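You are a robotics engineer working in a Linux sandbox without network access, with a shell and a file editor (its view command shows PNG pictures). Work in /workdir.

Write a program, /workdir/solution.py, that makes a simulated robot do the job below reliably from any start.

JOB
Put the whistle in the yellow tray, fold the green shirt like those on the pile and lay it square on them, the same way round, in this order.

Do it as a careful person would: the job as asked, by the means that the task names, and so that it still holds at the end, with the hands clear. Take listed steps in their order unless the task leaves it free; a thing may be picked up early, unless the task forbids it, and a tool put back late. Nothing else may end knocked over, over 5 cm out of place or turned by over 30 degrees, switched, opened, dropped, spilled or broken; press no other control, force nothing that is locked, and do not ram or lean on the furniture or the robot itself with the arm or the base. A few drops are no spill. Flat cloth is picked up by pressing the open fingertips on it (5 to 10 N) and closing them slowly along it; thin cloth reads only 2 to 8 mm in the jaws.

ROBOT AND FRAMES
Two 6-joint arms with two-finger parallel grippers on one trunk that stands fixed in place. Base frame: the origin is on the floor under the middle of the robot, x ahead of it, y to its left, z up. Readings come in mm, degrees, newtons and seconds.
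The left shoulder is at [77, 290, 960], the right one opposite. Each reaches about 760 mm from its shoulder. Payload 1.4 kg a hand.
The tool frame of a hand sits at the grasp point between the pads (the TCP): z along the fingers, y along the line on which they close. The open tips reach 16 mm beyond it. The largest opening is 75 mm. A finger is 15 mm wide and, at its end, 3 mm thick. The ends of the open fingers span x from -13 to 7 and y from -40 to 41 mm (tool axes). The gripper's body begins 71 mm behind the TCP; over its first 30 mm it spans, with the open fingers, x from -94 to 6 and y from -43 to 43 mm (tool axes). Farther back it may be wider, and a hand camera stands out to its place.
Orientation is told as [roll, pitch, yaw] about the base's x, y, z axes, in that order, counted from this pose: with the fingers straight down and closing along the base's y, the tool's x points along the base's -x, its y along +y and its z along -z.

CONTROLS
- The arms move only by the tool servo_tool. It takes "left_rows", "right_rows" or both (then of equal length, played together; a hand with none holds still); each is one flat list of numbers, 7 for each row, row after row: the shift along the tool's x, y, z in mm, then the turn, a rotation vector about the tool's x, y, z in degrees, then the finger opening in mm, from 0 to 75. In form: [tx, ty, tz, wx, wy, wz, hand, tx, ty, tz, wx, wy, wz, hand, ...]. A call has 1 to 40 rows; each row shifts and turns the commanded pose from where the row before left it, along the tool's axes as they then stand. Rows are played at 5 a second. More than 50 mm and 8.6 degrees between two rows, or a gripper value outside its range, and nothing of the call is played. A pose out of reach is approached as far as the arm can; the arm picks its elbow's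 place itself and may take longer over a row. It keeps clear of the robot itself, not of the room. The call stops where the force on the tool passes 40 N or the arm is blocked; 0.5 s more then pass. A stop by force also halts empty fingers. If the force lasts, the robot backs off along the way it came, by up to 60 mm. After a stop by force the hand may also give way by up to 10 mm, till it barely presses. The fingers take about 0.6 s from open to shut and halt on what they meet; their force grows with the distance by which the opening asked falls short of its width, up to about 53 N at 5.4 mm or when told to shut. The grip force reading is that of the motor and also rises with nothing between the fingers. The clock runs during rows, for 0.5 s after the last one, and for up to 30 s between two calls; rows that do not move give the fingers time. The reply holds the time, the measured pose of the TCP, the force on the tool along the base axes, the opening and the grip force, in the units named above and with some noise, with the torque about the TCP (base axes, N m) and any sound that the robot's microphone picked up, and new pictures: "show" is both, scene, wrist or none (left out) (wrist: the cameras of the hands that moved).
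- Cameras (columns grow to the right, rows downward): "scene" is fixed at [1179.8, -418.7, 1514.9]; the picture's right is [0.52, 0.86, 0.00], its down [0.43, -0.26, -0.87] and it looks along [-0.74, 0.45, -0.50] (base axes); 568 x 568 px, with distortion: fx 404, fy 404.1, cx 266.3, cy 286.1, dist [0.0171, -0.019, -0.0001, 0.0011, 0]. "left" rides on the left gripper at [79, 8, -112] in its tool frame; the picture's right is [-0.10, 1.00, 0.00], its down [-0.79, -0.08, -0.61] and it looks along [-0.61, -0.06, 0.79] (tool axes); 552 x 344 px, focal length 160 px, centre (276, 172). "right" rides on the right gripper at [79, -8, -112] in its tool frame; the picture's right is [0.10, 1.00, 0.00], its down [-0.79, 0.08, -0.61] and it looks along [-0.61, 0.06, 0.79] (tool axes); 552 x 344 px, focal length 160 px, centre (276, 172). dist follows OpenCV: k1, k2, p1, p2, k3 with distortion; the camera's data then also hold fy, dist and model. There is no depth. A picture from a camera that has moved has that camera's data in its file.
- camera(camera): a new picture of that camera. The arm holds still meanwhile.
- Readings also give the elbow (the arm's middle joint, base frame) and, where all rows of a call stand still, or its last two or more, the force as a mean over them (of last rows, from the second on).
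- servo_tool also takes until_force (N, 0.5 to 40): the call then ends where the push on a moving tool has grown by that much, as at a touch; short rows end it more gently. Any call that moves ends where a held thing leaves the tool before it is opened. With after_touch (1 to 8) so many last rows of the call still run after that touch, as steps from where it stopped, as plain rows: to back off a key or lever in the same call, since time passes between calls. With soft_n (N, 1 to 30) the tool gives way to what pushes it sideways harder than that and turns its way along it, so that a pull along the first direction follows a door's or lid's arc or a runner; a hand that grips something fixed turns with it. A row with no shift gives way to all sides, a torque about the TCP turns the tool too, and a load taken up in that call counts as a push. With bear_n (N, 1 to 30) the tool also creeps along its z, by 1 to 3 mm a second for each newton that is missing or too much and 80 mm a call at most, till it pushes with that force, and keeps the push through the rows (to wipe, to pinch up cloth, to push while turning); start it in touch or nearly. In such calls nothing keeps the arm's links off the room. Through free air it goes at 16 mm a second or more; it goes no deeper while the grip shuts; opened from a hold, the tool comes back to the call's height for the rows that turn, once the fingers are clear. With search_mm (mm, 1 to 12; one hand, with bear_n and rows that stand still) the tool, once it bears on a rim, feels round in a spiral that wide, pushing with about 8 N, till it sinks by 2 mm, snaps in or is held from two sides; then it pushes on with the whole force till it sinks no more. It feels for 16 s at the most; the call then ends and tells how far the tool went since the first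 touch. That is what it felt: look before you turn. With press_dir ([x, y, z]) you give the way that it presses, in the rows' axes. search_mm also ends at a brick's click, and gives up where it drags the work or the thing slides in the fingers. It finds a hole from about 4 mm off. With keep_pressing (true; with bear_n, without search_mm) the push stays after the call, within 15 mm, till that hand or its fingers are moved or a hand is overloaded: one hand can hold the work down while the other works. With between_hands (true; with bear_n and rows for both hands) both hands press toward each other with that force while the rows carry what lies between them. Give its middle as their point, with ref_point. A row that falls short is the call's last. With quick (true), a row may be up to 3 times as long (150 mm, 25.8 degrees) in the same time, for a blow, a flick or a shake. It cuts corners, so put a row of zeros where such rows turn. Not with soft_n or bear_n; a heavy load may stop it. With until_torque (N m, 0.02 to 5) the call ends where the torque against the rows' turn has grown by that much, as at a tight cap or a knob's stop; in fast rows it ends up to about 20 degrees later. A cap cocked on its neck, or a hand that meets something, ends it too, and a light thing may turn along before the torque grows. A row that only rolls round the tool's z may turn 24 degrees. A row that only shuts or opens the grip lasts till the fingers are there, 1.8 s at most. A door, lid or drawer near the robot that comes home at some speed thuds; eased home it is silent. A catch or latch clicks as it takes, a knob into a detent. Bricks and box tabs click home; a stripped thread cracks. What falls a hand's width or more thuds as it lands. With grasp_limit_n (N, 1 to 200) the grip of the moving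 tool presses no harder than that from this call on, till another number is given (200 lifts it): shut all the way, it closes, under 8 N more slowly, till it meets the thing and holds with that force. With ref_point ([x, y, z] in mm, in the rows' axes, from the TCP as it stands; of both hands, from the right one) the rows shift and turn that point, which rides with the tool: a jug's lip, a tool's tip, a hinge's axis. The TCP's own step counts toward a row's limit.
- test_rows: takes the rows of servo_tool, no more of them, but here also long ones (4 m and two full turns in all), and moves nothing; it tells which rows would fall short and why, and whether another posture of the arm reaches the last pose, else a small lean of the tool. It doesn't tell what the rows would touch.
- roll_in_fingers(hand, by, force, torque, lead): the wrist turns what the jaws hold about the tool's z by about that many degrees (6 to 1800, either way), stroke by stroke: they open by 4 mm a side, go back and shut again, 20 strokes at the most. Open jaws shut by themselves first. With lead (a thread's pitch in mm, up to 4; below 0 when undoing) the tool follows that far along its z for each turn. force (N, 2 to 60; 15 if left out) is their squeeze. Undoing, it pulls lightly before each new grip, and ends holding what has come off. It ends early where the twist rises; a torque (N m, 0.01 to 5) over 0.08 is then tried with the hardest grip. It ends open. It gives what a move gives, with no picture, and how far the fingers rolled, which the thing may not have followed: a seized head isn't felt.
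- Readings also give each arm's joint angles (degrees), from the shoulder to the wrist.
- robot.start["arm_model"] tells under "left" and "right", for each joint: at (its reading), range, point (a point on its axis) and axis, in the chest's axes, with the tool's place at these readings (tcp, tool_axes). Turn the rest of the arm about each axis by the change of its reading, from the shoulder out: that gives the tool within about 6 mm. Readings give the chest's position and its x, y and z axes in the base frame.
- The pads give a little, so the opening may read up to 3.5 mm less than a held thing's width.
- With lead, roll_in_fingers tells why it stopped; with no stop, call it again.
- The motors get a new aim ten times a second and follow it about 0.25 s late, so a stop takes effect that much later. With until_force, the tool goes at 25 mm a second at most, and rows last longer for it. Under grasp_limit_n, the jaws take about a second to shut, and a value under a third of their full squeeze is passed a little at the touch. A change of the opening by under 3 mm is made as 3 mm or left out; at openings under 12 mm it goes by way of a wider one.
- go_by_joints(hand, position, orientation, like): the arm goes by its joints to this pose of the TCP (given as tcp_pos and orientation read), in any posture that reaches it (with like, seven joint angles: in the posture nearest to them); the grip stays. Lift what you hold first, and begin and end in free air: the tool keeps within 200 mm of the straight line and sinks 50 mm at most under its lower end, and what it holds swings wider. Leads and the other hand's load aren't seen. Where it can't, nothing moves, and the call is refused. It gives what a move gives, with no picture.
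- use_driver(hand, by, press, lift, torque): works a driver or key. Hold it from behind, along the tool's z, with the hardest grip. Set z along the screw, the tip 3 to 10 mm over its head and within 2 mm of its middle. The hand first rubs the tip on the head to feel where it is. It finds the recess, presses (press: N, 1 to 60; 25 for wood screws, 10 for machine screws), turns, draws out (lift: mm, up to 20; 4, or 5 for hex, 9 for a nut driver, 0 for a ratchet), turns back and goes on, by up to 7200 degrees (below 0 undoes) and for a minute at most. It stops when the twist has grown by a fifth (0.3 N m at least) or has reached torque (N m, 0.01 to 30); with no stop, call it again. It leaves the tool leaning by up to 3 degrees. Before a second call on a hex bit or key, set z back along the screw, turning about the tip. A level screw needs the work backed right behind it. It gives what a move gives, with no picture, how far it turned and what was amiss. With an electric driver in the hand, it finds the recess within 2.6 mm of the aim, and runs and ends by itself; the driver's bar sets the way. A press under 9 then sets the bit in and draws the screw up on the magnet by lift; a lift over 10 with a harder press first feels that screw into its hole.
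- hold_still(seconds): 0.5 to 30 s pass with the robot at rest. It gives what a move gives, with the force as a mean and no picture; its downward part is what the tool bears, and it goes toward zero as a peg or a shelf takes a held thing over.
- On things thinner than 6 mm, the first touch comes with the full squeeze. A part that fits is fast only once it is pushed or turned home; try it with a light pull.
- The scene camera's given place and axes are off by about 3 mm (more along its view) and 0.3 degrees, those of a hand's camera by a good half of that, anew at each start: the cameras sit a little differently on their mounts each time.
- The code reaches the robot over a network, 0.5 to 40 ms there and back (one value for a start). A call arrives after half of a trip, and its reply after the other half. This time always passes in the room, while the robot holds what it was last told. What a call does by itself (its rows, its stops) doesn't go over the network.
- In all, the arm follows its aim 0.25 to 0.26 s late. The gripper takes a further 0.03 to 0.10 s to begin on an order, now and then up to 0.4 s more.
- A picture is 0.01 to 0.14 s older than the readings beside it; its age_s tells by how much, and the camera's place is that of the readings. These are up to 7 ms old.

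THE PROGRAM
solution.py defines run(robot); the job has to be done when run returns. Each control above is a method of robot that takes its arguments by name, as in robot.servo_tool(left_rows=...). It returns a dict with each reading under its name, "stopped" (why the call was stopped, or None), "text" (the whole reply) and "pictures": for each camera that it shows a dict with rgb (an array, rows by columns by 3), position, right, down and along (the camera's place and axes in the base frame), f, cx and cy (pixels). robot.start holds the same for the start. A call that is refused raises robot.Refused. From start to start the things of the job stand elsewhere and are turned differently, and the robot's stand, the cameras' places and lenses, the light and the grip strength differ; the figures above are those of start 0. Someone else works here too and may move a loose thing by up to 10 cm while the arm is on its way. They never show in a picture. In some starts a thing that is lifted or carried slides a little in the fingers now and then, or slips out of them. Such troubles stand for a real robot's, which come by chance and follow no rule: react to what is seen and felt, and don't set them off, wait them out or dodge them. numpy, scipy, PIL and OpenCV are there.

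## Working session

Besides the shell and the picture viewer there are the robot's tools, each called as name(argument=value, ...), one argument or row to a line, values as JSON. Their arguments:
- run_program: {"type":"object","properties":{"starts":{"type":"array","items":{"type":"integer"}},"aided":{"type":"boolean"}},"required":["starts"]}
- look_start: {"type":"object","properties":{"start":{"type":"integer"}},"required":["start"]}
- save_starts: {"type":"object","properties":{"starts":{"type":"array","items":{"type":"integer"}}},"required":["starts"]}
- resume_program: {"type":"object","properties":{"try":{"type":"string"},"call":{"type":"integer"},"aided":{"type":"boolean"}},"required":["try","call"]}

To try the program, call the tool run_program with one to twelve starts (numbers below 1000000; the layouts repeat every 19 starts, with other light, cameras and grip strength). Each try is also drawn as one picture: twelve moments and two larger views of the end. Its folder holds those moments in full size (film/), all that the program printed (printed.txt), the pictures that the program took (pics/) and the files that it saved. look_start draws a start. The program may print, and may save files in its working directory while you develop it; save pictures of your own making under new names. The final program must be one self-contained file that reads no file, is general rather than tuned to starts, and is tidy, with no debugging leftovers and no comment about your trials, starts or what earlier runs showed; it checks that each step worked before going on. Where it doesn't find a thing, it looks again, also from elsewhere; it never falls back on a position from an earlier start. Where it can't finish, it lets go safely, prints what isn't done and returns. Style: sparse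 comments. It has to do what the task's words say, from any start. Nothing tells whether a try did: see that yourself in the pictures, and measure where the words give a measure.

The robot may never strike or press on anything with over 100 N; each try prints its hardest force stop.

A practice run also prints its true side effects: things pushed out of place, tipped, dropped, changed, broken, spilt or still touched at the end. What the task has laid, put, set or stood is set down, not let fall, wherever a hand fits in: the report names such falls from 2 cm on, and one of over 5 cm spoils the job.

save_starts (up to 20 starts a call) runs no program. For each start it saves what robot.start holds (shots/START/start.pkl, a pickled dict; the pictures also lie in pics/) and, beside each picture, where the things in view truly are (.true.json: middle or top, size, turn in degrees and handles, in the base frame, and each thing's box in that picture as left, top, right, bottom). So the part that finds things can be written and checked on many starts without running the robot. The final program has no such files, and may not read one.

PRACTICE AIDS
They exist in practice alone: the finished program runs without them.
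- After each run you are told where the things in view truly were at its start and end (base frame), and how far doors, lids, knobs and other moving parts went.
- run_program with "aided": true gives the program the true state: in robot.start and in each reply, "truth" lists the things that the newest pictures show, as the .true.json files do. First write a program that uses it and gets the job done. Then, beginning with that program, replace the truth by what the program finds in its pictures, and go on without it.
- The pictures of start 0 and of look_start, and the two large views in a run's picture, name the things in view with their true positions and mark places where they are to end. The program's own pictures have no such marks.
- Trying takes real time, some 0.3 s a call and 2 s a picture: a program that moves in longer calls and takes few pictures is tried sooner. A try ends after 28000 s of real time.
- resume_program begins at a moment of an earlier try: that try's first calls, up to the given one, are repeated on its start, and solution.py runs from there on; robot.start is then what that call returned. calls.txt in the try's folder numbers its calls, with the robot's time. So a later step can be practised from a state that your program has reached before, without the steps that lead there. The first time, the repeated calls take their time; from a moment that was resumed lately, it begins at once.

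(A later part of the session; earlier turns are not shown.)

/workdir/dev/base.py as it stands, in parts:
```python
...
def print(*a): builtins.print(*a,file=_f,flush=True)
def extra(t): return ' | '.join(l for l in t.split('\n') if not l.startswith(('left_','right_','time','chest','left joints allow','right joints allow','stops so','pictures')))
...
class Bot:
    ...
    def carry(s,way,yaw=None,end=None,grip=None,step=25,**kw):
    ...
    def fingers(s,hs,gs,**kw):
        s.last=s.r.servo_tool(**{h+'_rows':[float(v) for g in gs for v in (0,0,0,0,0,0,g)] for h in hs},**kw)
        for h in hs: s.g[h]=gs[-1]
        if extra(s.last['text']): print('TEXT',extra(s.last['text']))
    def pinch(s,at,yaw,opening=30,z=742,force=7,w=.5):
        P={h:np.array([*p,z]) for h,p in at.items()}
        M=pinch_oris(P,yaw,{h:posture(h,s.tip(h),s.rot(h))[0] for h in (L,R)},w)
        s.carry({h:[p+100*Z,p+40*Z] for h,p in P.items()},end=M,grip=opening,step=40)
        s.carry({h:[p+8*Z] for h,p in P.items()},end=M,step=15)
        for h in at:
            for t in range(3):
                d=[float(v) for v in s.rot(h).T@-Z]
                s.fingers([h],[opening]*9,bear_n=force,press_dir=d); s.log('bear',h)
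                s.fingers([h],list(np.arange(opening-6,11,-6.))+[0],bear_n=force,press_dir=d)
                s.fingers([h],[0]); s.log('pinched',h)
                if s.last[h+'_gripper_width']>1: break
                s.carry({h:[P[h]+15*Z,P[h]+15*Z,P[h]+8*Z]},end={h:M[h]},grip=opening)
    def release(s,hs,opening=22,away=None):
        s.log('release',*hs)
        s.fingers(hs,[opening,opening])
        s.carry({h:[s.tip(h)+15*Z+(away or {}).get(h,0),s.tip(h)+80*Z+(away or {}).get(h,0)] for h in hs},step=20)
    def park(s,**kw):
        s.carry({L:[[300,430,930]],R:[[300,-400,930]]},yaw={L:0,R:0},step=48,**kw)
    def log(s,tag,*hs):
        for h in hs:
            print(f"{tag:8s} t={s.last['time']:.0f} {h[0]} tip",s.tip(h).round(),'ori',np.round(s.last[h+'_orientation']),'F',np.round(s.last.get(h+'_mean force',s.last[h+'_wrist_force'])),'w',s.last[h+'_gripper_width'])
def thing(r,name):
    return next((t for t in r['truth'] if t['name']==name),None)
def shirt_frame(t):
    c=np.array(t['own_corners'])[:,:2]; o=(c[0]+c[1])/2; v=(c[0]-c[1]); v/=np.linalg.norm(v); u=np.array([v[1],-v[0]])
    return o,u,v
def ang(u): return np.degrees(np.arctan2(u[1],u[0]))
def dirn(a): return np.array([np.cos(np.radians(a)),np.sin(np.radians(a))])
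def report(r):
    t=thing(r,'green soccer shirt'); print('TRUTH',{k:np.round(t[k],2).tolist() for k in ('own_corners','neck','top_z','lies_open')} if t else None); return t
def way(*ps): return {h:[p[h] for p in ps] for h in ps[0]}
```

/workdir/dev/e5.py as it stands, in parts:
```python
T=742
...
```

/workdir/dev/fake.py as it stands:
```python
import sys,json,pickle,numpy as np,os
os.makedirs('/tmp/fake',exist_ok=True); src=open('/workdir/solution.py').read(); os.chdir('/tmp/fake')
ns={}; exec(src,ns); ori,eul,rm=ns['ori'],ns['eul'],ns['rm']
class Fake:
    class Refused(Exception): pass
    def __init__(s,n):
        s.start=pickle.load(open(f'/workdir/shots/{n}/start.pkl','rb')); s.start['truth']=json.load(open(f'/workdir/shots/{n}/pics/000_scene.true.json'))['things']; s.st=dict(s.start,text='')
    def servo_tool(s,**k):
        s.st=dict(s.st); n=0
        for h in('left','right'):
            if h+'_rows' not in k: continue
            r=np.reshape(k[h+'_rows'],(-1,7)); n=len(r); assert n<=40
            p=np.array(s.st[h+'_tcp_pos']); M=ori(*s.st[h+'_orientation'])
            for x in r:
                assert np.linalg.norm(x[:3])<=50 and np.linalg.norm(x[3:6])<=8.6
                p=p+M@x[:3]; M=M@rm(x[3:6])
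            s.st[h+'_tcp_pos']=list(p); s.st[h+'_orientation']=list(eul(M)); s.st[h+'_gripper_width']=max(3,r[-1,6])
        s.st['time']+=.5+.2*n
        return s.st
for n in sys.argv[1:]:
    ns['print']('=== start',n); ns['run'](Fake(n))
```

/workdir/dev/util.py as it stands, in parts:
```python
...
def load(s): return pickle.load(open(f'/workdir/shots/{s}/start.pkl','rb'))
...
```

View /workdir/dev/t1.png

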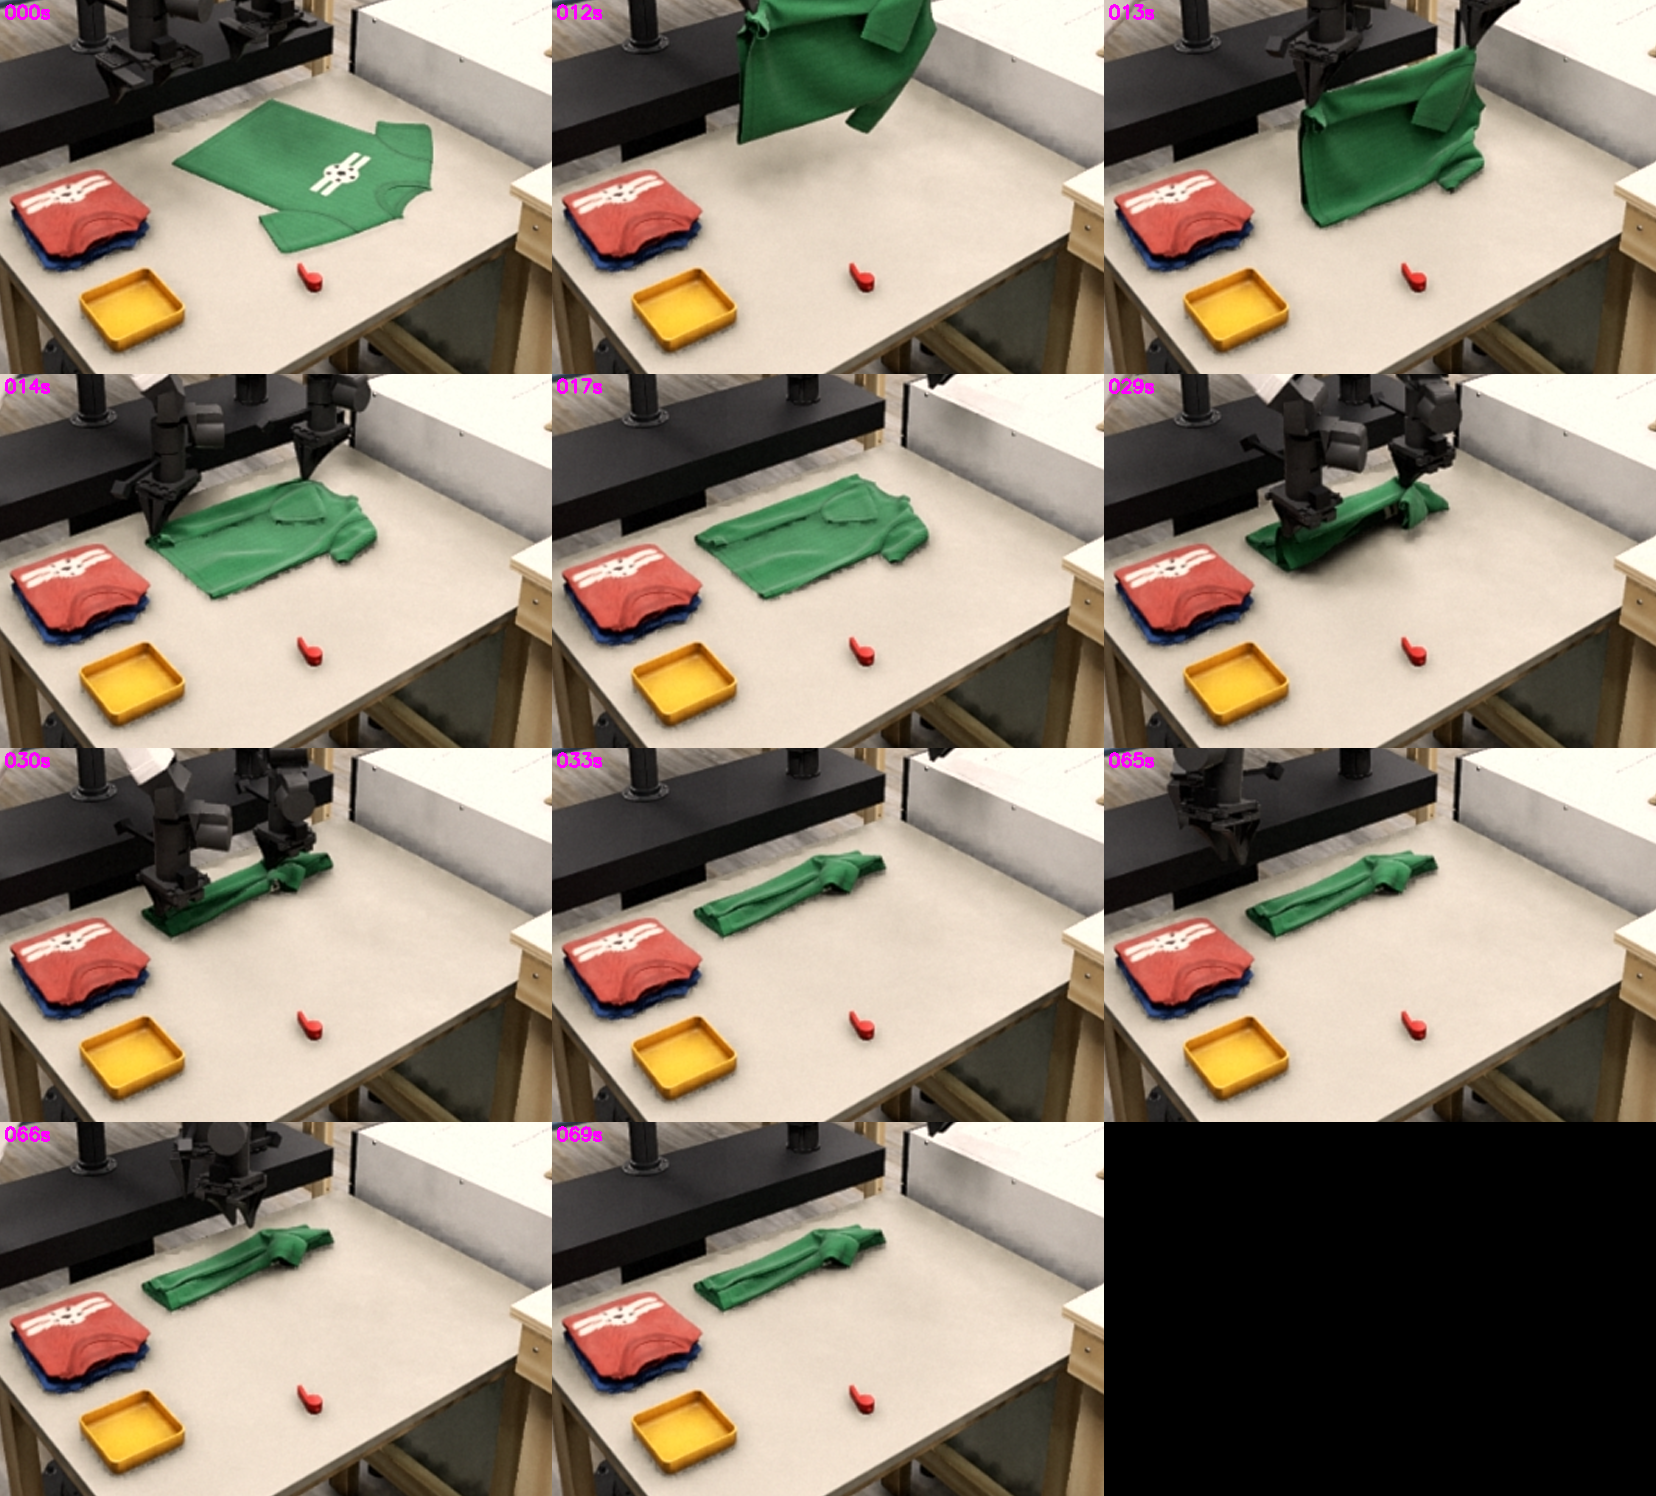

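View /workdir/dev/t2.png

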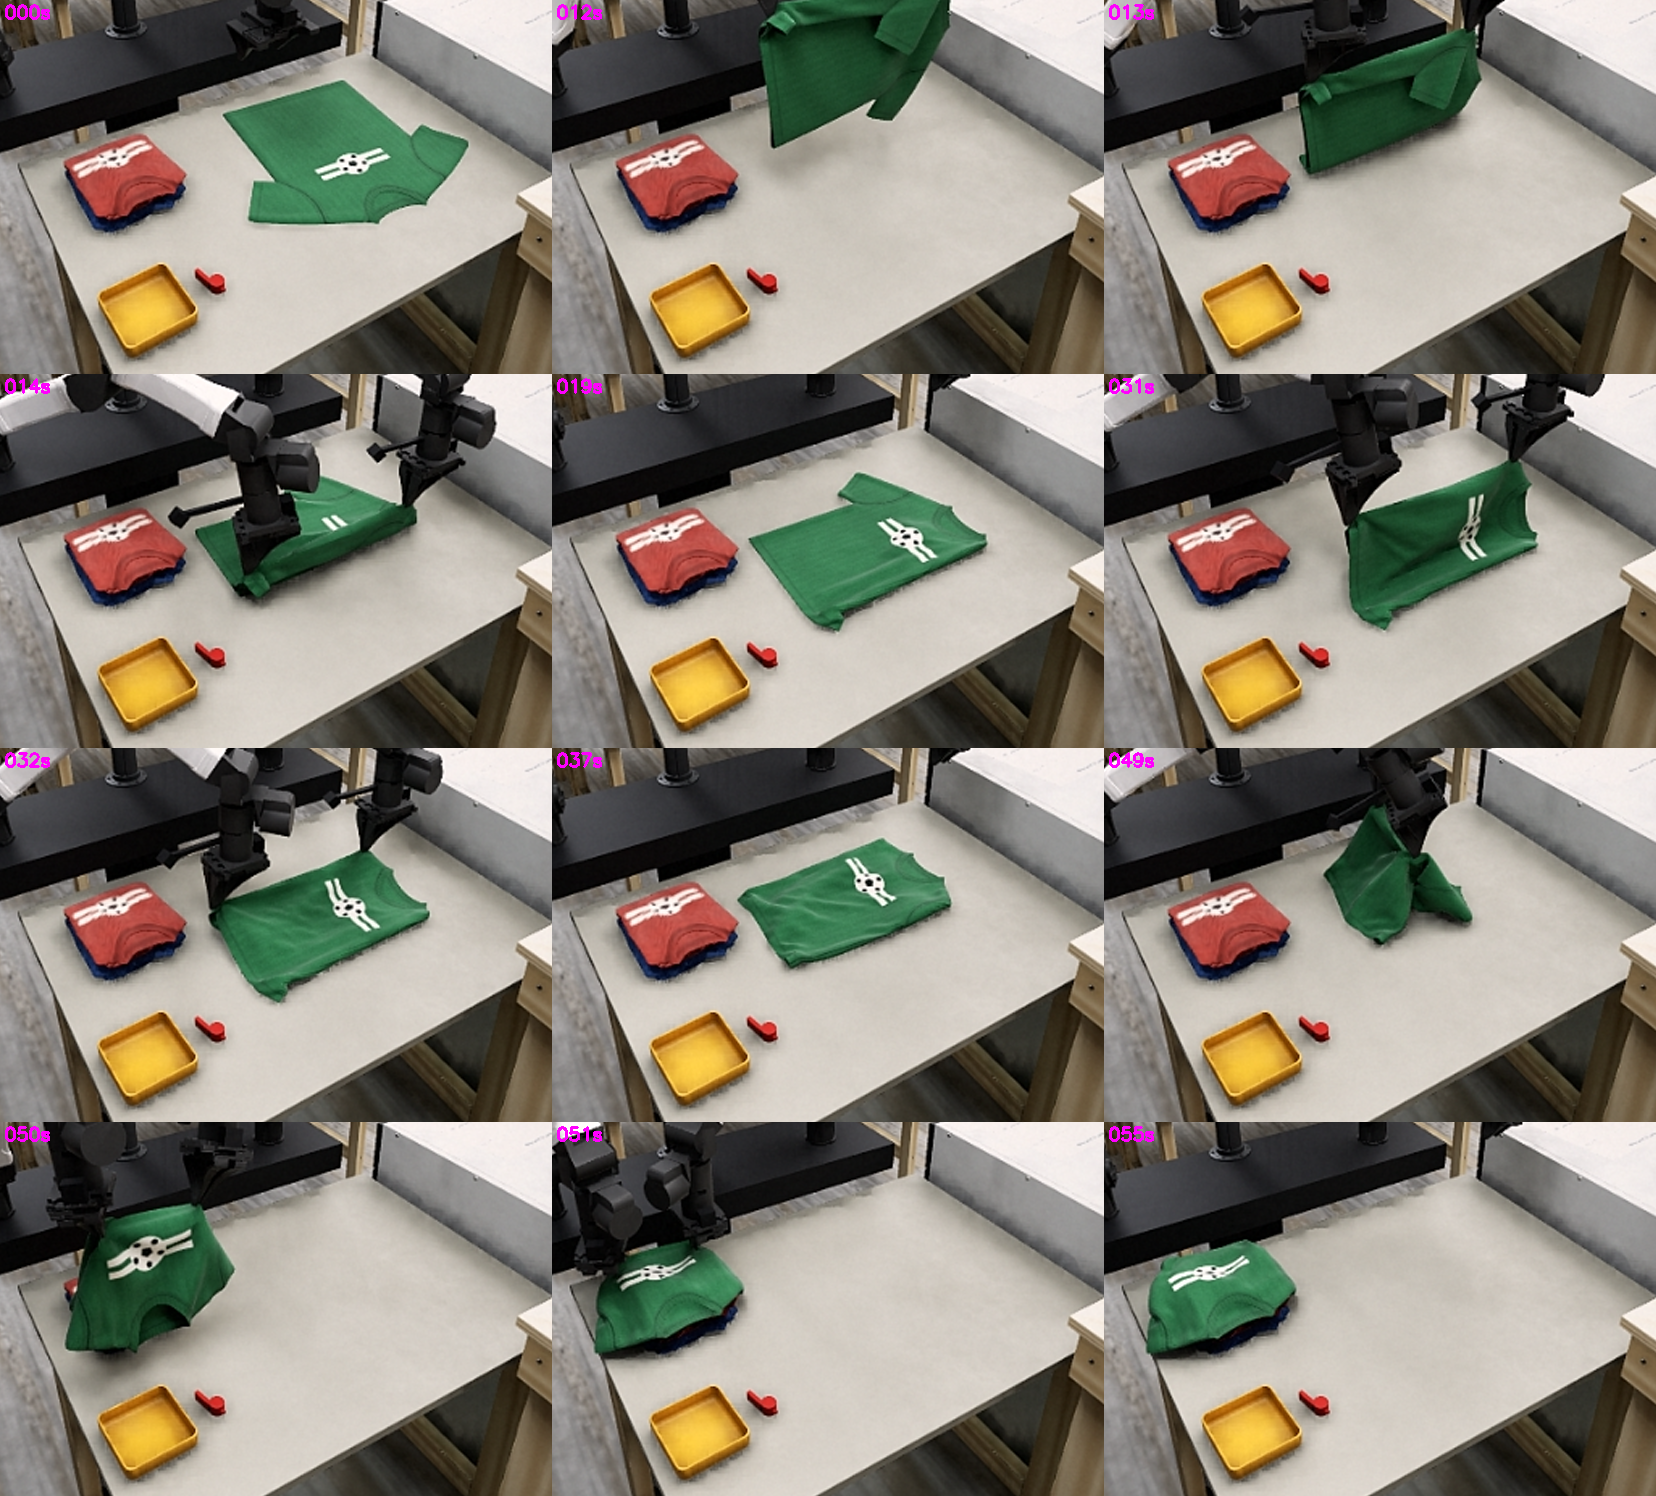

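```bash
cd /workdir/dev; cat > lay.py <<'E'
import json,pickle,numpy as np
for s in range(19):
    st=pickle.load(open(f'../shots/{s}/start.pkl','rb')); T={t['name']:t for t in json.load(open(f'../shots/{s}/pics/000_scene.true.json'))['things']}
    g=T['green soccer shirt']; c=np.array(g['own_corners'])[:,:2]; o=(c[0]+c[1])/2; v=c[0]-c[1]; a=np.degrees(np.arctan2(-v[0],v[1]))
    p=T['folded red soccer shirt']; w=T.get('whistle'); t=T['yellow tray'] if 'yellow tray' in T else [x for n,x in T.items() if 'tray' in n][0]
    k=lambda t:(t.get('centre') or t.get('top'))[:2]
    print(s,'f',round(st['pictures']['scene']['f'],1),'hem',o.round(),round(a),'pile',k(p),round(p['yaw']+90),'whistle',k(w) if w else None,w and round(w['yaw']),'tray',k(t),round(t['yaw']))
E
python3 lay.py; cat ../runs/007_start0/calls.txt | head -20 | cut -c1-200; cat ../runs/007_start0/printed.txt | head
```

```text
0 f 404.0 hem [210. 252.] -4 pile [301.0, -147.0] 5 whistle [573.0, -120.0] -167 tray [574.0, -224.0] -87
1 f 385.9 hem [182. 206.] -2 pile [284.0, -223.0] 7 whistle [591.0, -101.0] -58 tray [515.0, -239.0] -91
2 f 571.8 hem [170. 296.] 0 pile [296.0, -81.0] -16 whistle [489.0, -19.0] -124 tray [575.0, -148.0] -73
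3 f 406.0 hem [224. 199.] 14 pile [292.0, -154.0] -1 whistle [494.0, -65.0] 34 tray [623.0, -126.0] -118
4 f 374.9 hem [219. 136.] 8 pile [354.0, -232.0] 4 whistle [529.0, -203.0] 38 tray [568.0, -321.0] -84
5 f 503.9 hem [196. 196.] -1 pile [299.0, -187.0] -6 whistle [586.0, -102.0] -101 tray [552.0, -244.0] -86
6 f 432.5 hem [191. 182.] 3 pile [284.0, -210.0] 4 whistle [392.0, -68.0] -157 tray [584.0, -145.0] -117
7 f 383.8 hem [229. 120.] 3 pile [311.0, -252.0] 4 whistle [488.0, -174.0] -104 tray [604.0, -303.0] -79
8 f 498.3 hem [228. 114.] 20 pile [272.0, -139.0] -6 whistle [560.0, -67.0] -17 tray [558.0, -276.0] -90
9 f 373.1 hem [180. 259.] 5 pile [291.0, -79.0] 17 whistle [534.0, 32.0] 8 tray [529.0, -114.0] -104
10 f 355.9 hem [238. 254.] 11 pile [284.0, -88.0] 13 whistle [628.0, 13.0] -18 tray [516.0, -105.0] -86
11 f 634.1 hem [194. 276.] 3 pile [297.0, -85.0] -4 whistle [589.0, 6.0] -17 tray [538.0, -165.0] -78
12 f 422.0 hem [240. 218.] 3 pile [319.0, -176.0] -3 whistle [492.0, -128.0] -102 tray [663.0, -154.0] -75
13 f 274.5 hem [269. 220.] 8 pile [335.0, -110.0] -2 whistle [524.0, -142.0] 125 tray [640.0, -194.0] -90
14 f 307.2 hem [229. 128.] 3 pile [315.0, -189.0] 1 whistle [552.0, -174.0] -25 tray [540.0, -295.0] -78
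15 f 394.5 hem [198.  98.] 1 pile [273.0, -266.0] -6 whistle [508.0, -174.0] 76 tray [629.0, -235.0] -67
16 f 549.3 hem [175. 250.] 3 pile [283.0, -130.0] 4 whistle [478.0, -6.0] -48 tray [597.0, -139.0] -114
17 f 292.4 hem [189. 218.] 2 pile [301.0, -177.0] -1 whistle [543.0, -62.0] -63 tray [563.0, -209.0] -81
18 f 578.6 hem [208. 128.] 16 pile [313.0, -219.0] 0 whistle [634.0, -24.0] 161 tray [540.0, -261.0] -92
1 5.1 s servo_tool
2 6.3 s servo_tool
3 8.6 s servo_tool
4 15.6 s servo_tool
5 16.3 s servo_tool
6 18.7 s servo_tool
7 25.6 s servo_tool
8 26.4 s servo_tool
9 31.4 s servo_tool
10 36.1 s servo_tool
11 39.8 s servo_tool
12 41.8 s servo_tool
13 48.0 s servo_tool
14 49.6 s servo_tool
15 54.2 s servo_tool
16 59.9 s servo_tool
17 61.1 s servo_tool
18 63.4 s servo_tool
19 66.0 s servo_tool
20 66.7 s servo_tool
```

```bash
cd /workdir/dev; python3 - <<'E'
s=open('base.py').read()
s=s.replace("""                s.fingers([h],list(np.arange(opening-6,11,-6.))+[0],bear_n=force,press_dir=d)
                s.fingers([h],[0]); s.log('pinched',h)""","""                gs=list(np.arange(opening-4,11,-4.))+[0,0,0]
                s.last=s.r.servo_tool(**{h+'_rows':[float(v) for i,g in enumerate(gs) for v in (.2*(-1)**i,0,0,0,0,0,g)]},bear_n=force,press_dir=d); s.log('closing',h)
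                if extra(s.last['text']): print('TEXT',extra(s.last['text']))
                s.fingers([h],[0]); s.log('pinched',h)""")
s=s.replace("[opening]*9","[opening]*8")
open('base.py','w').write(s)
E
cat > e6.py <<'E'
T=742
VAR={404.0:(350,65,30,0,.1),503.9:(345,62,55,45,.5),406.0:(365,78,45,45,.5),383.8:(345,78,45,0,1),394.5:(368,62,45,90,1),578.6:(340,55,55,0,1),385.9:(355,68,20,45,.5),422.0:(350,65,40,45,.5)}
def run(robot):
    t0=time.time()
    b=Bot(robot); f=robot.start['pictures']['scene']['f']; V=VAR[round(f,1)]; print(V)
    o,u,v=shirt_frame(thing(robot.start,'green soccer shirt'))
    pile=thing(robot.start,'folded red soccer shirt'); pc=np.array(pile['centre'][:2]); pa=pile['yaw']+90; pu=dirn(pa); pv=dirn(pa+90)
    a0=ang(u); U={R:max(30,218-(o-90*v)[0]),L:352}; op=V[2] if V[2]<=45 else 45
    b.pinch({h:o+u*U[h]-90*v for h in U},{L:a0,R:a0},opening=op)
    def line(o,a,z): return {h:[*(o+U[h]*dirn(a)),T+z] for h in U}
    o0=o-90*v; o1=np.array([190,pc[1]+140]); a1=-2; v1=dirn(a1+90)
    top=o1+v1*max(190,(o0-o1)@v1)
    b.carry(way(line(o0,a0,40),line((o0+top)/2,(a0+a1)/2,110),line(top,a1,165)),step=15,show='scene'); b.log('up',L,R)
    b.carry(way(line(o1+v1*140,a1,125),line(o1+v1*60,a1,50),line(o1+v1*20,a1,30),line(o1,a1,8)),step=15)
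    b.release([L,R]); b.park(show='scene'); t=report(b.last)
    o2=o1+v1*176
    b.pinch({h:o2+dirn(a1)*U[h] for h in U},{L:a1,R:a1},opening=op)
    b.carry(way(line(o2-v1*30,a1,70),line(o2-v1*115,a1,155)),step=15,show='scene'); b.log('up',L,R)
    b.carry(way(line(o2-v1*80,a1,120),line(o2-v1*10,a1,50),line(o2+v1*25,a1,30),line(o2+v1*45,a1,8)),step=15)
    b.release([L,R]); b.park(show='scene'); t=report(b.last)
    oc=o2+v1*(45-84); u1=dirn(a1); us,vs,op,yw,w=V
    b.pinch({L:oc+u1*us+v1*vs,R:oc+u1*us-v1*vs},{L:a1-yw,R:a1+yw},opening=op,w=w,z=746)
    def pair(c,a,z): return {L:[*(c+vs*dirn(a+90)),z],R:[*(c-vs*dirn(a+90)),z]}
    c0=oc+u1*us; P=781
    b.carry(way(pair(c0-u1*10,a1,T+60),pair(c0-u1*80,a1,T+200)),step=15,show='scene'); b.log('up',L,R)
    b.carry(way(pair(c0-u1*130,a1,P+us+30),pair(pc+pu*125,pa,P+us+25)),step=20,show='scene'); b.log('hang',L,R)
    top=us-195
    b.carry(way(pair(pc+pu*85,pa,P+us-15),pair(pc-pu*100,pa,P+top+10)),step=15,show='scene'); b.log('back',L,R)
    b.carry(way(*[pair(pc+pu*(-100+top*np.sin(np.radians(k))),pa,P+22+(top-15)*np.cos(np.radians(k))) for k in (20,40,60,75,90)]),step=15,show='scene')
    b.release([L,R]); b.park(show='scene'); report(b.last)
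    print('pile',pc,pa,'wall',time.time()-t0)
E
cat base.py e6.py > ../solution.py; python3 fake.py 0 5 3 7 15 18 1 12; grep -E "===|ori \{|plan" /tmp/fake/log.txt | sed 's/array//g' | cut -c1-220
```

```text
=== start 0
pinch ori {'right': (([233.5, 160. , 742. ]), ([ -0. ,  12. , -20.4])), 'left': (([554.6, 135.4, 742. ]), ([  0. , -16. ,  -4.4]))} cost 23 gap 27
  plan gap 11 {'left': 0, 'right': 0} {'right': ([233.5, 160. , 782. ]), 'left': ([554.6, 135.4, 782. ])}
  plan gap 23 {'left': 0, 'right': 6} {'right': ([220.,  -8., 750.]), 'left': ([541.8, -19.3, 750. ])}
pinch ori {'right': (([226.1, 167.8, 742. ]), ([  0.,  12., -10.])), 'left': (([547.9, 156.6, 742. ]), ([ -0., -16.,  -2.]))} cost 21 gap 30
  plan gap 12 {'left': 0, 'right': 0} {'right': ([226.1, 167.8, 782. ]), 'left': ([547.9, 156.6, 782. ])}
  plan gap 23 {'left': 0, 'right': 9} {'right': ([227.7, 212.8, 750. ]), 'left': ([549.5, 201.6, 750. ])}
pinch ori {'left': (([546.8, 182.7, 746. ]), ([-0., -4., 30.])), 'right': (([542.3,  52.7, 746. ]), ([ -0., -28.,  22.]))} cost 41 gap 55
=== start 5
pinch ori {'right': (([224., 106., 742.]), ([  0.,  12., -17.])), 'left': (([546. , 100.7, 742. ]), ([  0., -12.,  -1.]))} cost 18 gap 30
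  plan gap 23 {'left': 0, 'right': 4} {'right': ([220., -48., 750.]), 'left': ([541.8, -59.3, 750. ])}
pinch ori {'right': (([226.1, 127.8, 742. ]), ([  0.,  12., -10.])), 'left': (([547.9, 116.6, 742. ]), ([ -0., -16.,  -2.]))} cost 21 gap 31
  plan gap 22 {'left': 0, 'right': 6} {'right': ([227.7, 172.8, 750. ]), 'left': ([549.5, 161.6, 750. ])}
pinch ori {'left': (([541.7, 139.8, 746. ]), ([  0.,  -8., -39.])), 'right': (([537.4,  15.9, 746. ]), ([  0., -24.,  51.]))} cost 35 gap 25
=== start 3
pinch ori {'right': (([275.9, 119.3, 742. ]), ([ 0. ,  0. , 14.4])), 'left': (([587.8, 199.4, 742. ]), ([  0. , -16. ,  14.4]))} cost 13 gap 31
pinch ori {'right': (([226.1, 160.8, 742. ]), ([  0.,  12., -10.])), 'left': (([547.9, 149.6, 742. ]), ([ -0., -16.,  -2.]))} cost 21 gap 31
  plan gap 13 {'left': 0, 'right': 0} {'right': ([226.1, 160.8, 782. ]), 'left': ([547.9, 149.6, 782. ])}
  plan gap 23 {'left': 0, 'right': 7} {'right': ([227.7, 205.8, 750. ]), 'left': ([549.5, 194.6, 750. ])}
pinch ori {'left': (([562.3, 188.1, 746. ]), ([  0.,  -8., -63.])), 'right': (([556.8,  32.2, 746. ]), ([ -0., -28.,  43.]))} cost 46 gap 40
=== start 7
pinch ori {'right': (([263.7,  32.2, 742. ]), ([-0.,  4.,  3.])), 'left': (([585.3,  49.3, 742. ]), ([  0., -24., -13.]))} cost 33 gap 43
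pinch ori {'right': (([226.1,  62.8, 742. ]), ([  0.,  12., -10.])), 'left': (([547.9,  51.6, 742. ]), ([ -0., -16., -10.]))} cost 22 gap 33
  plan gap 28 {'left': 0, 'right': 5} {'right': ([227.7, 107.8, 750. ]), 'left': ([549.5,  96.6, 750. ])}
pinch ori {'left': (([542.3,  90.8, 746. ]), ([  0., -12.,  -2.])), 'right': (([536.8, -65.1, 746. ]), ([ -0., -16.,  -2.]))} cost 20 gap 40
=== start 15
pinch ori {'right': (([229.2,   8.9, 742. ]), ([ 0. , 12. ,  0.8])), 'left': (([551.2,  13.2, 742. ]), ([ -0. , -24. ,   0.8]))} cost 36 gap 32
pinch ori {'right': (([226.1,  48.8, 742. ]), ([ 0., 12., -2.])), 'left': (([547.9,  37.6, 742. ]), ([  0., -20.,  -2.]))} cost 27 gap 34
pinch ori {'left': (([564.7,  60. , 746. ]), ([  0., -24., -76.])), 'right': (([560.4, -63.9, 746. ]), ([ -0., -24.,  80.]))} cost 74 gap 34
=== start 18
pinch ori {'right': (([261.2,  50.3, 742. ]), ([ 0.,  4., 16.])), 'left': (([570.7, 139.2, 742. ]), ([  0., -16.,  16.]))} cost 14 gap 61
pinch ori {'right': (([226.1,  95.8, 742. ]), ([  0.,  12., -10.])), 'left': (([547.9,  84.6, 742. ]), ([ -0., -16.,  -2.]))} cost 21 gap 31
  plan gap 23 {'left': 0, 'right': 5} {'right': ([227.7, 140.8, 750. ]), 'left': ([549.5, 129.6, 750. ])}
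pinch ori {'left': (([536.5, 101. , 746. ]), ([  0., -12.,  -2.])), 'right': (([532.7,  -8.9, 746. ]), ([  0., -36.,  14.]))} cost 85 gap 29
=== start 1
pinch ori {'right': (([218. , 114.5, 742. ]), ([ -0. ,  12. , -33.5])), 'left': (([531.5, 106.2, 742. ]), ([ 0. , -8. , -1.5]))} cost 23 gap 47
pinch ori {'right': (([234.5,  91.6, 742. ]), ([  0.,  12., -10.])), 'left': (([547.9,  80.6, 742. ]), ([ -0., -16.,  -2.]))} cost 21 gap 32
  plan gap 26 {'left': 0, 'right': 5} {'right': ([236.1, 136.5, 750. ]), 'left': ([549.5, 125.6, 750. ])}
pinch ori {'left': (([551.9, 109.5, 746. ]), ([  0., -12., -31.])), 'right': (([547.2, -26.4, 746. ]), ([  0., -20.,  43.]))} cost 30 gap 30
=== start 12
pinch ori {'right': (([275.3, 130. , 742. ]), ([  0. ,   8. , -12.6])), 'left': (([596.8, 149.2, 742. ]), ([  0. , -20. ,   3.4]))} cost 26 gap 25
  plan gap 24 {'left': 0, 'right': 4} {'right': ([220., -37., 750.]), 'left': ([541.8, -48.3, 750. ])}
pinch ori {'right': (([226.1, 138.8, 742. ]), ([  0.,  12., -10.])), 'left': (([547.9, 127.6, 742. ]), ([ -0., -16.,  -2.]))} cost 21 gap 31
  plan gap 15 {'left': 0, 'right': 0} {'right': ([226.1, 138.8, 782. ]), 'left': ([547.9, 127.6, 782. ])}
  plan gap 22 {'left': 0, 'right': 6} {'right': ([227.7, 183.8, 750. ]), 'left': ([549.5, 172.6, 750. ])}
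pinch ori {'left': (([546.8, 153.7, 746. ]), ([  0.,  -8., -39.])), 'right': (([542.3,  23.7, 746. ]), ([  0., -24.,  43.]))} cost 33 gap 26
```

run_program(
  starts=[0,5,3,7,15,18,1,12],
  aided=true,
)

```text
start 0: the program ran to its end; ended at 117 s after 41 calls; force stops 0; side effects: none; picture: runs/008_start0/film.png
truly, at the start (base frame, mm): whistle middle [573.0, -120.0, 749.0], turned -167.0 degrees; tray top [574.0, -224.0, 744.0], turned -87.0 degrees; green soccer shirt middle [415.0, 237.0, 742.0], its own corners (two of the hem, then the upper outer ends) [[222.0, 402.0, 742.0], [199.0, 102.0, 742.0], [498.0, 0.0, 743.0], [533.0, 459.0, 743.0]], the middle of its top edge [594.0, 223.0, 742.0], 100% lying open; folded red soccer shirt middle [301.0, -147.0, 770.0], turned -85.0 degrees; folded blue soccer shirt middle [308.0, -152.0, 750.0], turned -87.0 degrees; yellow tray middle [574.0, -224.0, 753.0], turned -87.0 degrees
truly, at the end (base frame, mm): whistle middle [573.0, -120.0, 749.0], turned -167.0 degrees; tray top [574.0, -224.0, 744.0], turned -87.0 degrees; green soccer shirt middle [291.0, -151.0, 795.0], its own corners (two of the hem, then the upper outer ends) [[327.0, -54.0, 767.0], [364.0, -240.0, 748.0], [275.0, -268.0, 760.0], [224.0, -80.0, 793.0]], the middle of its top edge [360.0, -126.0, 802.0], 38% lying open; folded red soccer shirt middle [301.0, -147.0, 770.0], turned -85.0 degrees; folded blue soccer shirt middle [308.0, -152.0, 750.0], turned -87.0 degrees; bar drawing middle [310.0, 780.0, 876.0], its own corners [[188.0, 907.0, 876.0], [217.0, 630.0, 877.0], [432.0, 653.0, 876.0], [403.0, 930.0, 876.0]], 100% lying open; yellow tray middle [574.0, -224.0, 753.0], turned -87.0 degrees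; bar unit top drawer middle [332.0, 780.0, 793.0], slid to 0.0 (shut 0.0, open 420.0)
truly, parts that move: orbital sander switch slides from 0 (shut) to 13 (open) mm: 0 at the start, 0 to 0 on the way, 0 at the end; bar unit top drawer slides from 0 (shut) to 420 (open) mm: 0 at the start, 0 to 0 on the way, 0 at the end; sander pad turns from 0 (shut) to 360 (open) degrees: 0 at the start, 0 to 0 on the way, 0 at the end

start 5: the program ran to its end; ended at 140 s after 50 calls; force stops 0; side effects: none; picture: runs/008_start5/film.png
truly, at the start (base frame, mm): whistle middle [586.0, -102.0, 749.0], turned -101.0 degrees; tray top [552.0, -244.0, 744.0], turned -86.0 degrees; green soccer shirt middle [401.0, 193.0, 742.0], its own corners (two of the hem, then the upper outer ends) [[198.0, 347.0, 742.0], [193.0, 46.0, 742.0], [498.0, -39.0, 743.0], [506.0, 421.0, 743.0]], the middle of its top edge [581.0, 190.0, 742.0], 100% lying open; folded red soccer shirt middle [299.0, -187.0, 770.0], turned -96.0 degrees; folded blue soccer shirt middle [304.0, -194.0, 750.0], turned -98.0 degrees; yellow tray middle [552.0, -244.0, 753.0], turned -86.0 degrees
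truly, at the end (base frame, mm): whistle middle [586.0, -102.0, 749.0], turned -101.0 degrees; tray top [552.0, -244.0, 744.0], turned -86.0 degrees; green soccer shirt middle [278.0, -253.0, 800.0], its own corners (two of the hem, then the upper outer ends) [[408.0, -216.0, 774.0], [308.0, -248.0, 782.0], [224.0, -286.0, 749.0], [299.0, -232.0, 811.0]], the middle of its top edge [329.0, -226.0, 805.0], 19% lying open; folded red soccer shirt middle [299.0, -187.0, 770.0], turned -96.0 degrees; folded blue soccer shirt middle [304.0, -194.0, 750.0], turned -98.0 degrees; bar drawing middle [310.0, 730.0, 876.0], its own corners [[188.0, 857.0, 876.0], [217.0, 580.0, 877.0], [432.0, 603.0, 876.0], [403.0, 880.0, 876.0]], 100% lying open; bar unit top drawer middle [332.0, 730.0, 793.0], slid to 0.0 (shut 0.0, open 420.0); yellow tray middle [552.0, -244.0, 753.0], turned -86.0 degrees; work gloves middle [576.0, 728.0, 889.0], turned -82.0 degrees; bar unit second drawer middle [329.0, 730.0, 653.0], slid to 0.0 (shut 0.0, open 420.0)
truly, parts that move: sander pad turns from 0 (shut) to 360 (open) degrees: 0 at the start, 0 to 0 on the way, 0 at the end; bar unit top drawer slides from 0 (shut) to 420 (open) mm: 0 at the start, 0 to 0 on the way, 0 at the end; bar unit second drawer slides from 0 (shut) to 420 (open) mm: 0 at the start, 0 to 0 on the way, 0 at the end

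start 3: the program ran to its end; ended at 131 s after 41 calls; force stops 0; side effects: none; picture: runs/008_start3/film.png
truly, at the start (base frame, mm): whistle middle [494.0, -65.0, 749.0], turned 34.0 degrees; tray top [623.0, -126.0, 744.0], turned -118.0 degrees; green soccer shirt middle [423.0, 250.0, 742.0], its own corners (two of the hem, then the upper outer ends) [[187.0, 345.0, 742.0], [262.0, 53.0, 742.0], [578.0, 52.0, 743.0], [463.0, 498.0, 743.0]], the middle of its top edge [597.0, 295.0, 742.0], 100% lying open; folded red soccer shirt middle [292.0, -154.0, 770.0], turned -91.0 degrees; folded blue soccer shirt middle [298.0, -161.0, 750.0], turned -93.0 degrees; yellow tray middle [623.0, -126.0, 753.0], turned -118.0 degrees
truly, at the end (base frame, mm): whistle middle [493.0, -66.0, 749.0], turned 30.0 degrees; tray top [623.0, -126.0, 744.0], turned -118.0 degrees; green soccer shirt middle [297.0, -149.0, 782.0], its own corners (two of the hem, then the upper outer ends) [[323.0, -71.0, 742.0], [358.0, -246.0, 771.0], [238.0, -256.0, 805.0], [313.0, -40.0, 767.0]], the middle of its top edge [383.0, -163.0, 787.0], 38% lying open; folded red soccer shirt middle [292.0, -154.0, 770.0], turned -91.0 degrees; folded blue soccer shirt middle [298.0, -161.0, 750.0], turned -93.0 degrees; bar drawing middle [310.0, 780.0, 876.0], its own corners [[188.0, 907.0, 876.0], [217.0, 630.0, 877.0], [432.0, 653.0, 876.0], [403.0, 930.0, 876.0]], 100% lying open; bar unit top drawer middle [332.0, 780.0, 793.0], slid to 0.0 (shut 0.0, open 420.0)
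truly, parts that move: orbital sander switch slides from 0 (shut) to 13 (open) mm: 0 at the start, 0 to 0 on the way, 0 at the end; sander pad turns from 0 (shut) to 360 (open) degrees: 0 at the start, 0 to 0 on the way, 0 at the end; bar unit top drawer slides from 0 (shut) to 420 (open) mm: 0 at the start, 0 to 0 on the way, 0 at the end

start 7: the program ran to its end; ended at 132 s after 41 calls; force stops 0; side effects: none; picture: runs/008_start7/film.png
truly, at the start (base frame, mm): whistle middle [488.0, -174.0, 749.0], turned -104.0 degrees; tray top [604.0, -303.0, 744.0], turned -79.0 degrees; green soccer shirt middle [434.0, 131.0, 742.0], its own corners (two of the hem, then the upper outer ends) [[221.0, 271.0, 742.0], [237.0, -30.0, 742.0], [547.0, -93.0, 743.0], [523.0, 366.0, 743.0]], the middle of its top edge [614.0, 141.0, 742.0], 100% lying open; folded red soccer shirt middle [311.0, -252.0, 770.0], turned -86.0 degrees; folded blue soccer shirt middle [318.0, -257.0, 750.0], turned -88.0 degrees
truly, at the end (base frame, mm): whistle middle [488.0, -174.0, 749.0], turned -104.0 degrees; tray top [604.0, -303.0, 744.0], turned -79.0 degrees; green soccer shirt middle [305.0, -256.0, 785.0], its own corners (two of the hem, then the upper outer ends) [[351.0, -159.0, 761.0], [299.0, -353.0, 741.0], [333.0, -302.0, 785.0], [335.0, -197.0, 793.0]], the middle of its top edge [414.0, -245.0, 782.0], 42% lying open; folded red soccer shirt middle [311.0, -252.0, 770.0], turned -86.0 degrees; folded blue soccer shirt middle [318.0, -257.0, 750.0], turned -88.0 degrees; bar drawing middle [310.0, 680.0, 876.0], its own corners [[188.0, 807.0, 876.0], [217.0, 530.0, 877.0], [432.0, 553.0, 876.0], [403.0, 830.0, 876.0]], 100% lying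 open; bar unit top drawer middle [332.0, 680.0, 793.0], slid to 0.0 (shut 0.0, open 420.0); yellow tray middle [604.0, -303.0, 753.0], turned -79.0 degrees; work gloves middle [576.0, 678.0, 889.0], turned -82.0 degrees
truly, parts that move: sander pad turns from 0 (shut) to 360 (open) degrees: 0 at the start, 0 to 0 on the way, 0 at the end; orbital sander switch slides from 0 (shut) to 13 (open) mm: 0 at the start, 0 to 0 on the way, 0 at the end; bar unit top drawer slides from 0 (shut) to 420 (open) mm: 0 at the start, 0 to 0 on the way, 0 at the end

start 15: the program ran to its end; ended at 140 s after 50 calls; force stops 0; side effects: none; picture: runs/008_start15/film.png
truly, at the start (base frame, mm): whistle middle [508.0, -174.0, 749.0], turned 76.0 degrees; tray top [629.0, -235.0, 744.0], turned -67.0 degrees; green soccer shirt middle [403.0, 101.0, 742.0], its own corners (two of the hem, then the upper outer ends) [[196.0, 249.0, 742.0], [200.0, -52.0, 743.0], [507.0, -128.0, 743.0], [500.0, 333.0, 743.0]], the middle of its top edge [583.0, 104.0, 742.0], 100% lying open; folded red soccer shirt middle [273.0, -266.0, 770.0], turned -96.0 degrees; folded blue soccer shirt middle [278.0, -273.0, 750.0], turned -98.0 degrees
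truly, at the end (base frame, mm): whistle middle [508.0, -174.0, 749.0], turned 76.0 degrees; tray top [629.0, -235.0, 744.0], turned -67.0 degrees; green soccer shirt middle [296.0, -173.0, 790.0], its own corners (two of the hem, then the upper outer ends) [[403.0, -198.0, 751.0], [303.0, -201.0, 785.0], [350.0, -191.0, 790.0], [267.0, -195.0, 785.0]], the middle of its top edge [366.0, -223.0, 785.0], 18% lying open; folded red soccer shirt middle [273.0, -266.0, 770.0], turned -96.0 degrees; folded blue soccer shirt middle [278.0, -273.0, 750.0], turned -98.0 degrees; bar drawing middle [310.0, 680.0, 876.0], its own corners [[188.0, 807.0, 876.0], [217.0, 530.0, 877.0], [432.0, 553.0, 876.0], [403.0, 830.0, 876.0]], 100% lying open; bar unit top drawer middle [332.0, 680.0, 793.0], slid to 0.0 (shut 0.0, open 420.0); work gloves middle [576.0, 678.0, 889.0], turned -82.0 degrees; yellow tray middle [629.0, -235.0, 753.0], turned -67.0 degrees
truly, parts that move: orbital sander switch slides from 0 (shut) to 13 (open) mm: 0 at the start, 0 to 0 on the way, 0 at the end; bar unit top drawer slides from 0 (shut) to 420 (open) mm: 0 at the start, 0 to 0 on the way, 0 at the end; sander pad turns from 0 (shut) to 360 (open) degrees: 0 at the start, 0 to 0 on the way, 0 at the end

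start 18: the program ran to its end; ended at 124 s after 41 calls; force stops 0; side effects: none; picture: runs/008_start18/film.png
truly, at the start (base frame, mm): whistle middle [634.0, -24.0, 749.0], turned 161.0 degrees; tray top [540.0, -261.0, 744.0], turned -92.0 degrees; green soccer shirt middle [404.0, 185.0, 742.0], its own corners (two of the hem, then the upper outer ends) [[166.0, 273.0, 742.0], [249.0, -16.0, 742.0], [565.0, -8.0, 743.0], [438.0, 434.0, 743.0]], the middle of its top edge [578.0, 235.0, 742.0], 100% lying open; folded red soccer shirt middle [313.0, -219.0, 770.0], turned -90.0 degrees; folded blue soccer shirt middle [319.0, -225.0, 750.0], turned -93.0 degrees; yellow tray middle [540.0, -261.0, 753.0], turned -92.0 degrees
truly, at the end (base frame, mm): whistle middle [634.0, -24.0, 749.0], turned 161.0 degrees; tray top [540.0, -261.0, 744.0], turned -92.0 degrees; green soccer shirt middle [285.0, -223.0, 793.0], its own corners (two of the hem, then the upper outer ends) [[328.0, -141.0, 790.0], [301.0, -331.0, 742.0], [329.0, -264.0, 782.0], [322.0, -199.0, 785.0]], the middle of its top edge [382.0, -195.0, 782.0], 33% lying open; folded red soccer shirt middle [313.0, -219.0, 770.0], turned -90.0 degrees; folded blue soccer shirt middle [319.0, -225.0, 750.0], turned -93.0 degrees; bar drawing middle [310.0, 730.0, 876.0], its own corners [[188.0, 857.0, 876.0], [217.0, 580.0, 877.0], [432.0, 603.0, 876.0], [403.0, 880.0, 876.0]], 100% lying open; bar unit top drawer middle [332.0, 730.0, 793.0], slid to 0.0 (shut 0.0, open 420.0); yellow tray middle [540.0, -261.0, 753.0], turned -92.0 degrees; work gloves middle [576.0, 728.0, 889.0], turned -82.0 degrees; bar unit second drawer middle [329.0, 730.0, 653.0], slid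 to 0.0 (shut 0.0, open 420.0)
truly, parts that move: sander pad turns from 0 (shut) to 360 (open) degrees: 0 at the start, 0 to 0 on the way, 0 at the end; orbital sander switch slides from 0 (shut) to 13 (open) mm: 0 at the start, 0 to 0 on the way, 0 at the end; bar unit top drawer slides from 0 (shut) to 420 (open) mm: 0 at the start, 0 to 0 on the way, 0 at the end; bar unit second drawer slides from 0 (shut) to 420 (open) mm: 0 at the start, 0 to 0 on the way, 0 at the end

start 1: the program ran to its end; ended at 175 s after 86 calls; force stops 1, the hardest at 40 N; side effects: none; picture: runs/008_start1/film.png
truly, at the start (base frame, mm): whistle middle [591.0, -101.0, 749.0], turned -58.0 degrees; tray top [515.0, -239.0, 744.0], turned -91.0 degrees; green soccer shirt middle [387.0, 200.0, 742.0], its own corners (two of the hem, then the upper outer ends) [[186.0, 356.0, 742.0], [178.0, 55.0, 742.0], [482.0, -33.0, 743.0], [494.0, 427.0, 743.0]], the middle of its top edge [567.0, 195.0, 742.0], 100% lying open; folded red soccer shirt middle [284.0, -223.0, 770.0], turned -83.0 degrees; folded blue soccer shirt middle [291.0, -226.0, 750.0], turned -86.0 degrees; yellow tray middle [515.0, -239.0, 753.0], turned -91.0 degrees
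truly, at the end (base frame, mm): whistle middle [591.0, -101.0, 749.0], turned -58.0 degrees; tray top [515.0, -239.0, 744.0], turned -91.0 degrees; green soccer shirt middle [358.0, 178.0, 745.0], its own corners (two of the hem, then the upper outer ends) [[173.0, 257.0, 744.0], [186.0, 88.0, 753.0], [419.0, -42.0, 741.0], [456.0, 396.0, 746.0]], the middle of its top edge [533.0, 168.0, 742.0], 89% lying open; folded red soccer shirt middle [284.0, -223.0, 770.0], turned -83.0 degrees; folded blue soccer shirt middle [291.0, -226.0, 750.0], turned -86.0 degrees; bar drawing middle [310.0, 730.0, 876.0], its own corners [[188.0, 857.0, 876.0], [217.0, 580.0, 877.0], [432.0, 603.0, 876.0], [403.0, 880.0, 876.0]], 100% lying open; yellow tray middle [515.0, -239.0, 753.0], turned -91.0 degrees; bar unit top drawer middle [332.0, 730.0, 793.0], slid to 0.0 (shut 0.0, open 420.0); work gloves middle [576.0, 728.0, 889.0], turned -82.0 degrees
truly, parts that move: orbital sander switch slides from 0 (shut) to 13 (open) mm: 0 at the start, 0 to 0 on the way, 0 at the end; bar unit top drawer slides from 0 (shut) to 420 (open) mm: 0 at the start, 0 to 0 on the way, 0 at the end; sander pad turns from 0 (shut) to 360 (open) degrees: 0 at the start, 0 to 0 on the way, 0 at the end

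start 12: the program ran to its end; ended at 139 s after 41 calls; force stops 0; side effects: none; picture: runs/008_start12/film.png
truly, at the start (base frame, mm): whistle middle [492.0, -128.0, 749.0], turned -102.0 degrees; tray top [663.0, -154.0, 744.0], turned -75.0 degrees; green soccer shirt middle [445.0, 230.0, 742.0], its own corners (two of the hem, then the upper outer ends) [[231.0, 368.0, 742.0], [249.0, 68.0, 742.0], [559.0, 7.0, 743.0], [532.0, 466.0, 743.0]], the middle of its top edge [625.0, 241.0, 742.0], 100% lying open; folded red soccer shirt middle [319.0, -176.0, 770.0], turned -93.0 degrees; folded blue soccer shirt middle [324.0, -182.0, 750.0], turned -96.0 degrees
truly, at the end (base frame, mm): whistle middle [492.0, -128.0, 749.0], turned -102.0 degrees; tray top [663.0, -154.0, 744.0], turned -75.0 degrees; green soccer shirt middle [313.0, -174.0, 789.0], its own corners (two of the hem, then the upper outer ends) [[413.0, -97.0, 751.0], [341.0, -219.0, 782.0], [308.0, -297.0, 741.0], [347.0, -145.0, 790.0]], the middle of its top edge [414.0, -172.0, 788.0], 35% lying open; folded red soccer shirt middle [319.0, -176.0, 770.0], turned -93.0 degrees; folded blue soccer shirt middle [324.0, -182.0, 750.0], turned -96.0 degrees; bar drawing middle [360.0, 780.0, 876.0], its own corners [[238.0, 907.0, 876.0], [267.0, 630.0, 877.0], [482.0, 653.0, 876.0], [453.0, 930.0, 876.0]], 100% lying open; bar unit top drawer middle [382.0, 780.0, 793.0], slid to 0.0 (shut 0.0, open 420.0)
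truly, parts that move: bar unit top drawer slides from 0 (shut) to 420 (open) mm: 0 at the start, 0 to 0 on the way, 0 at the end
```

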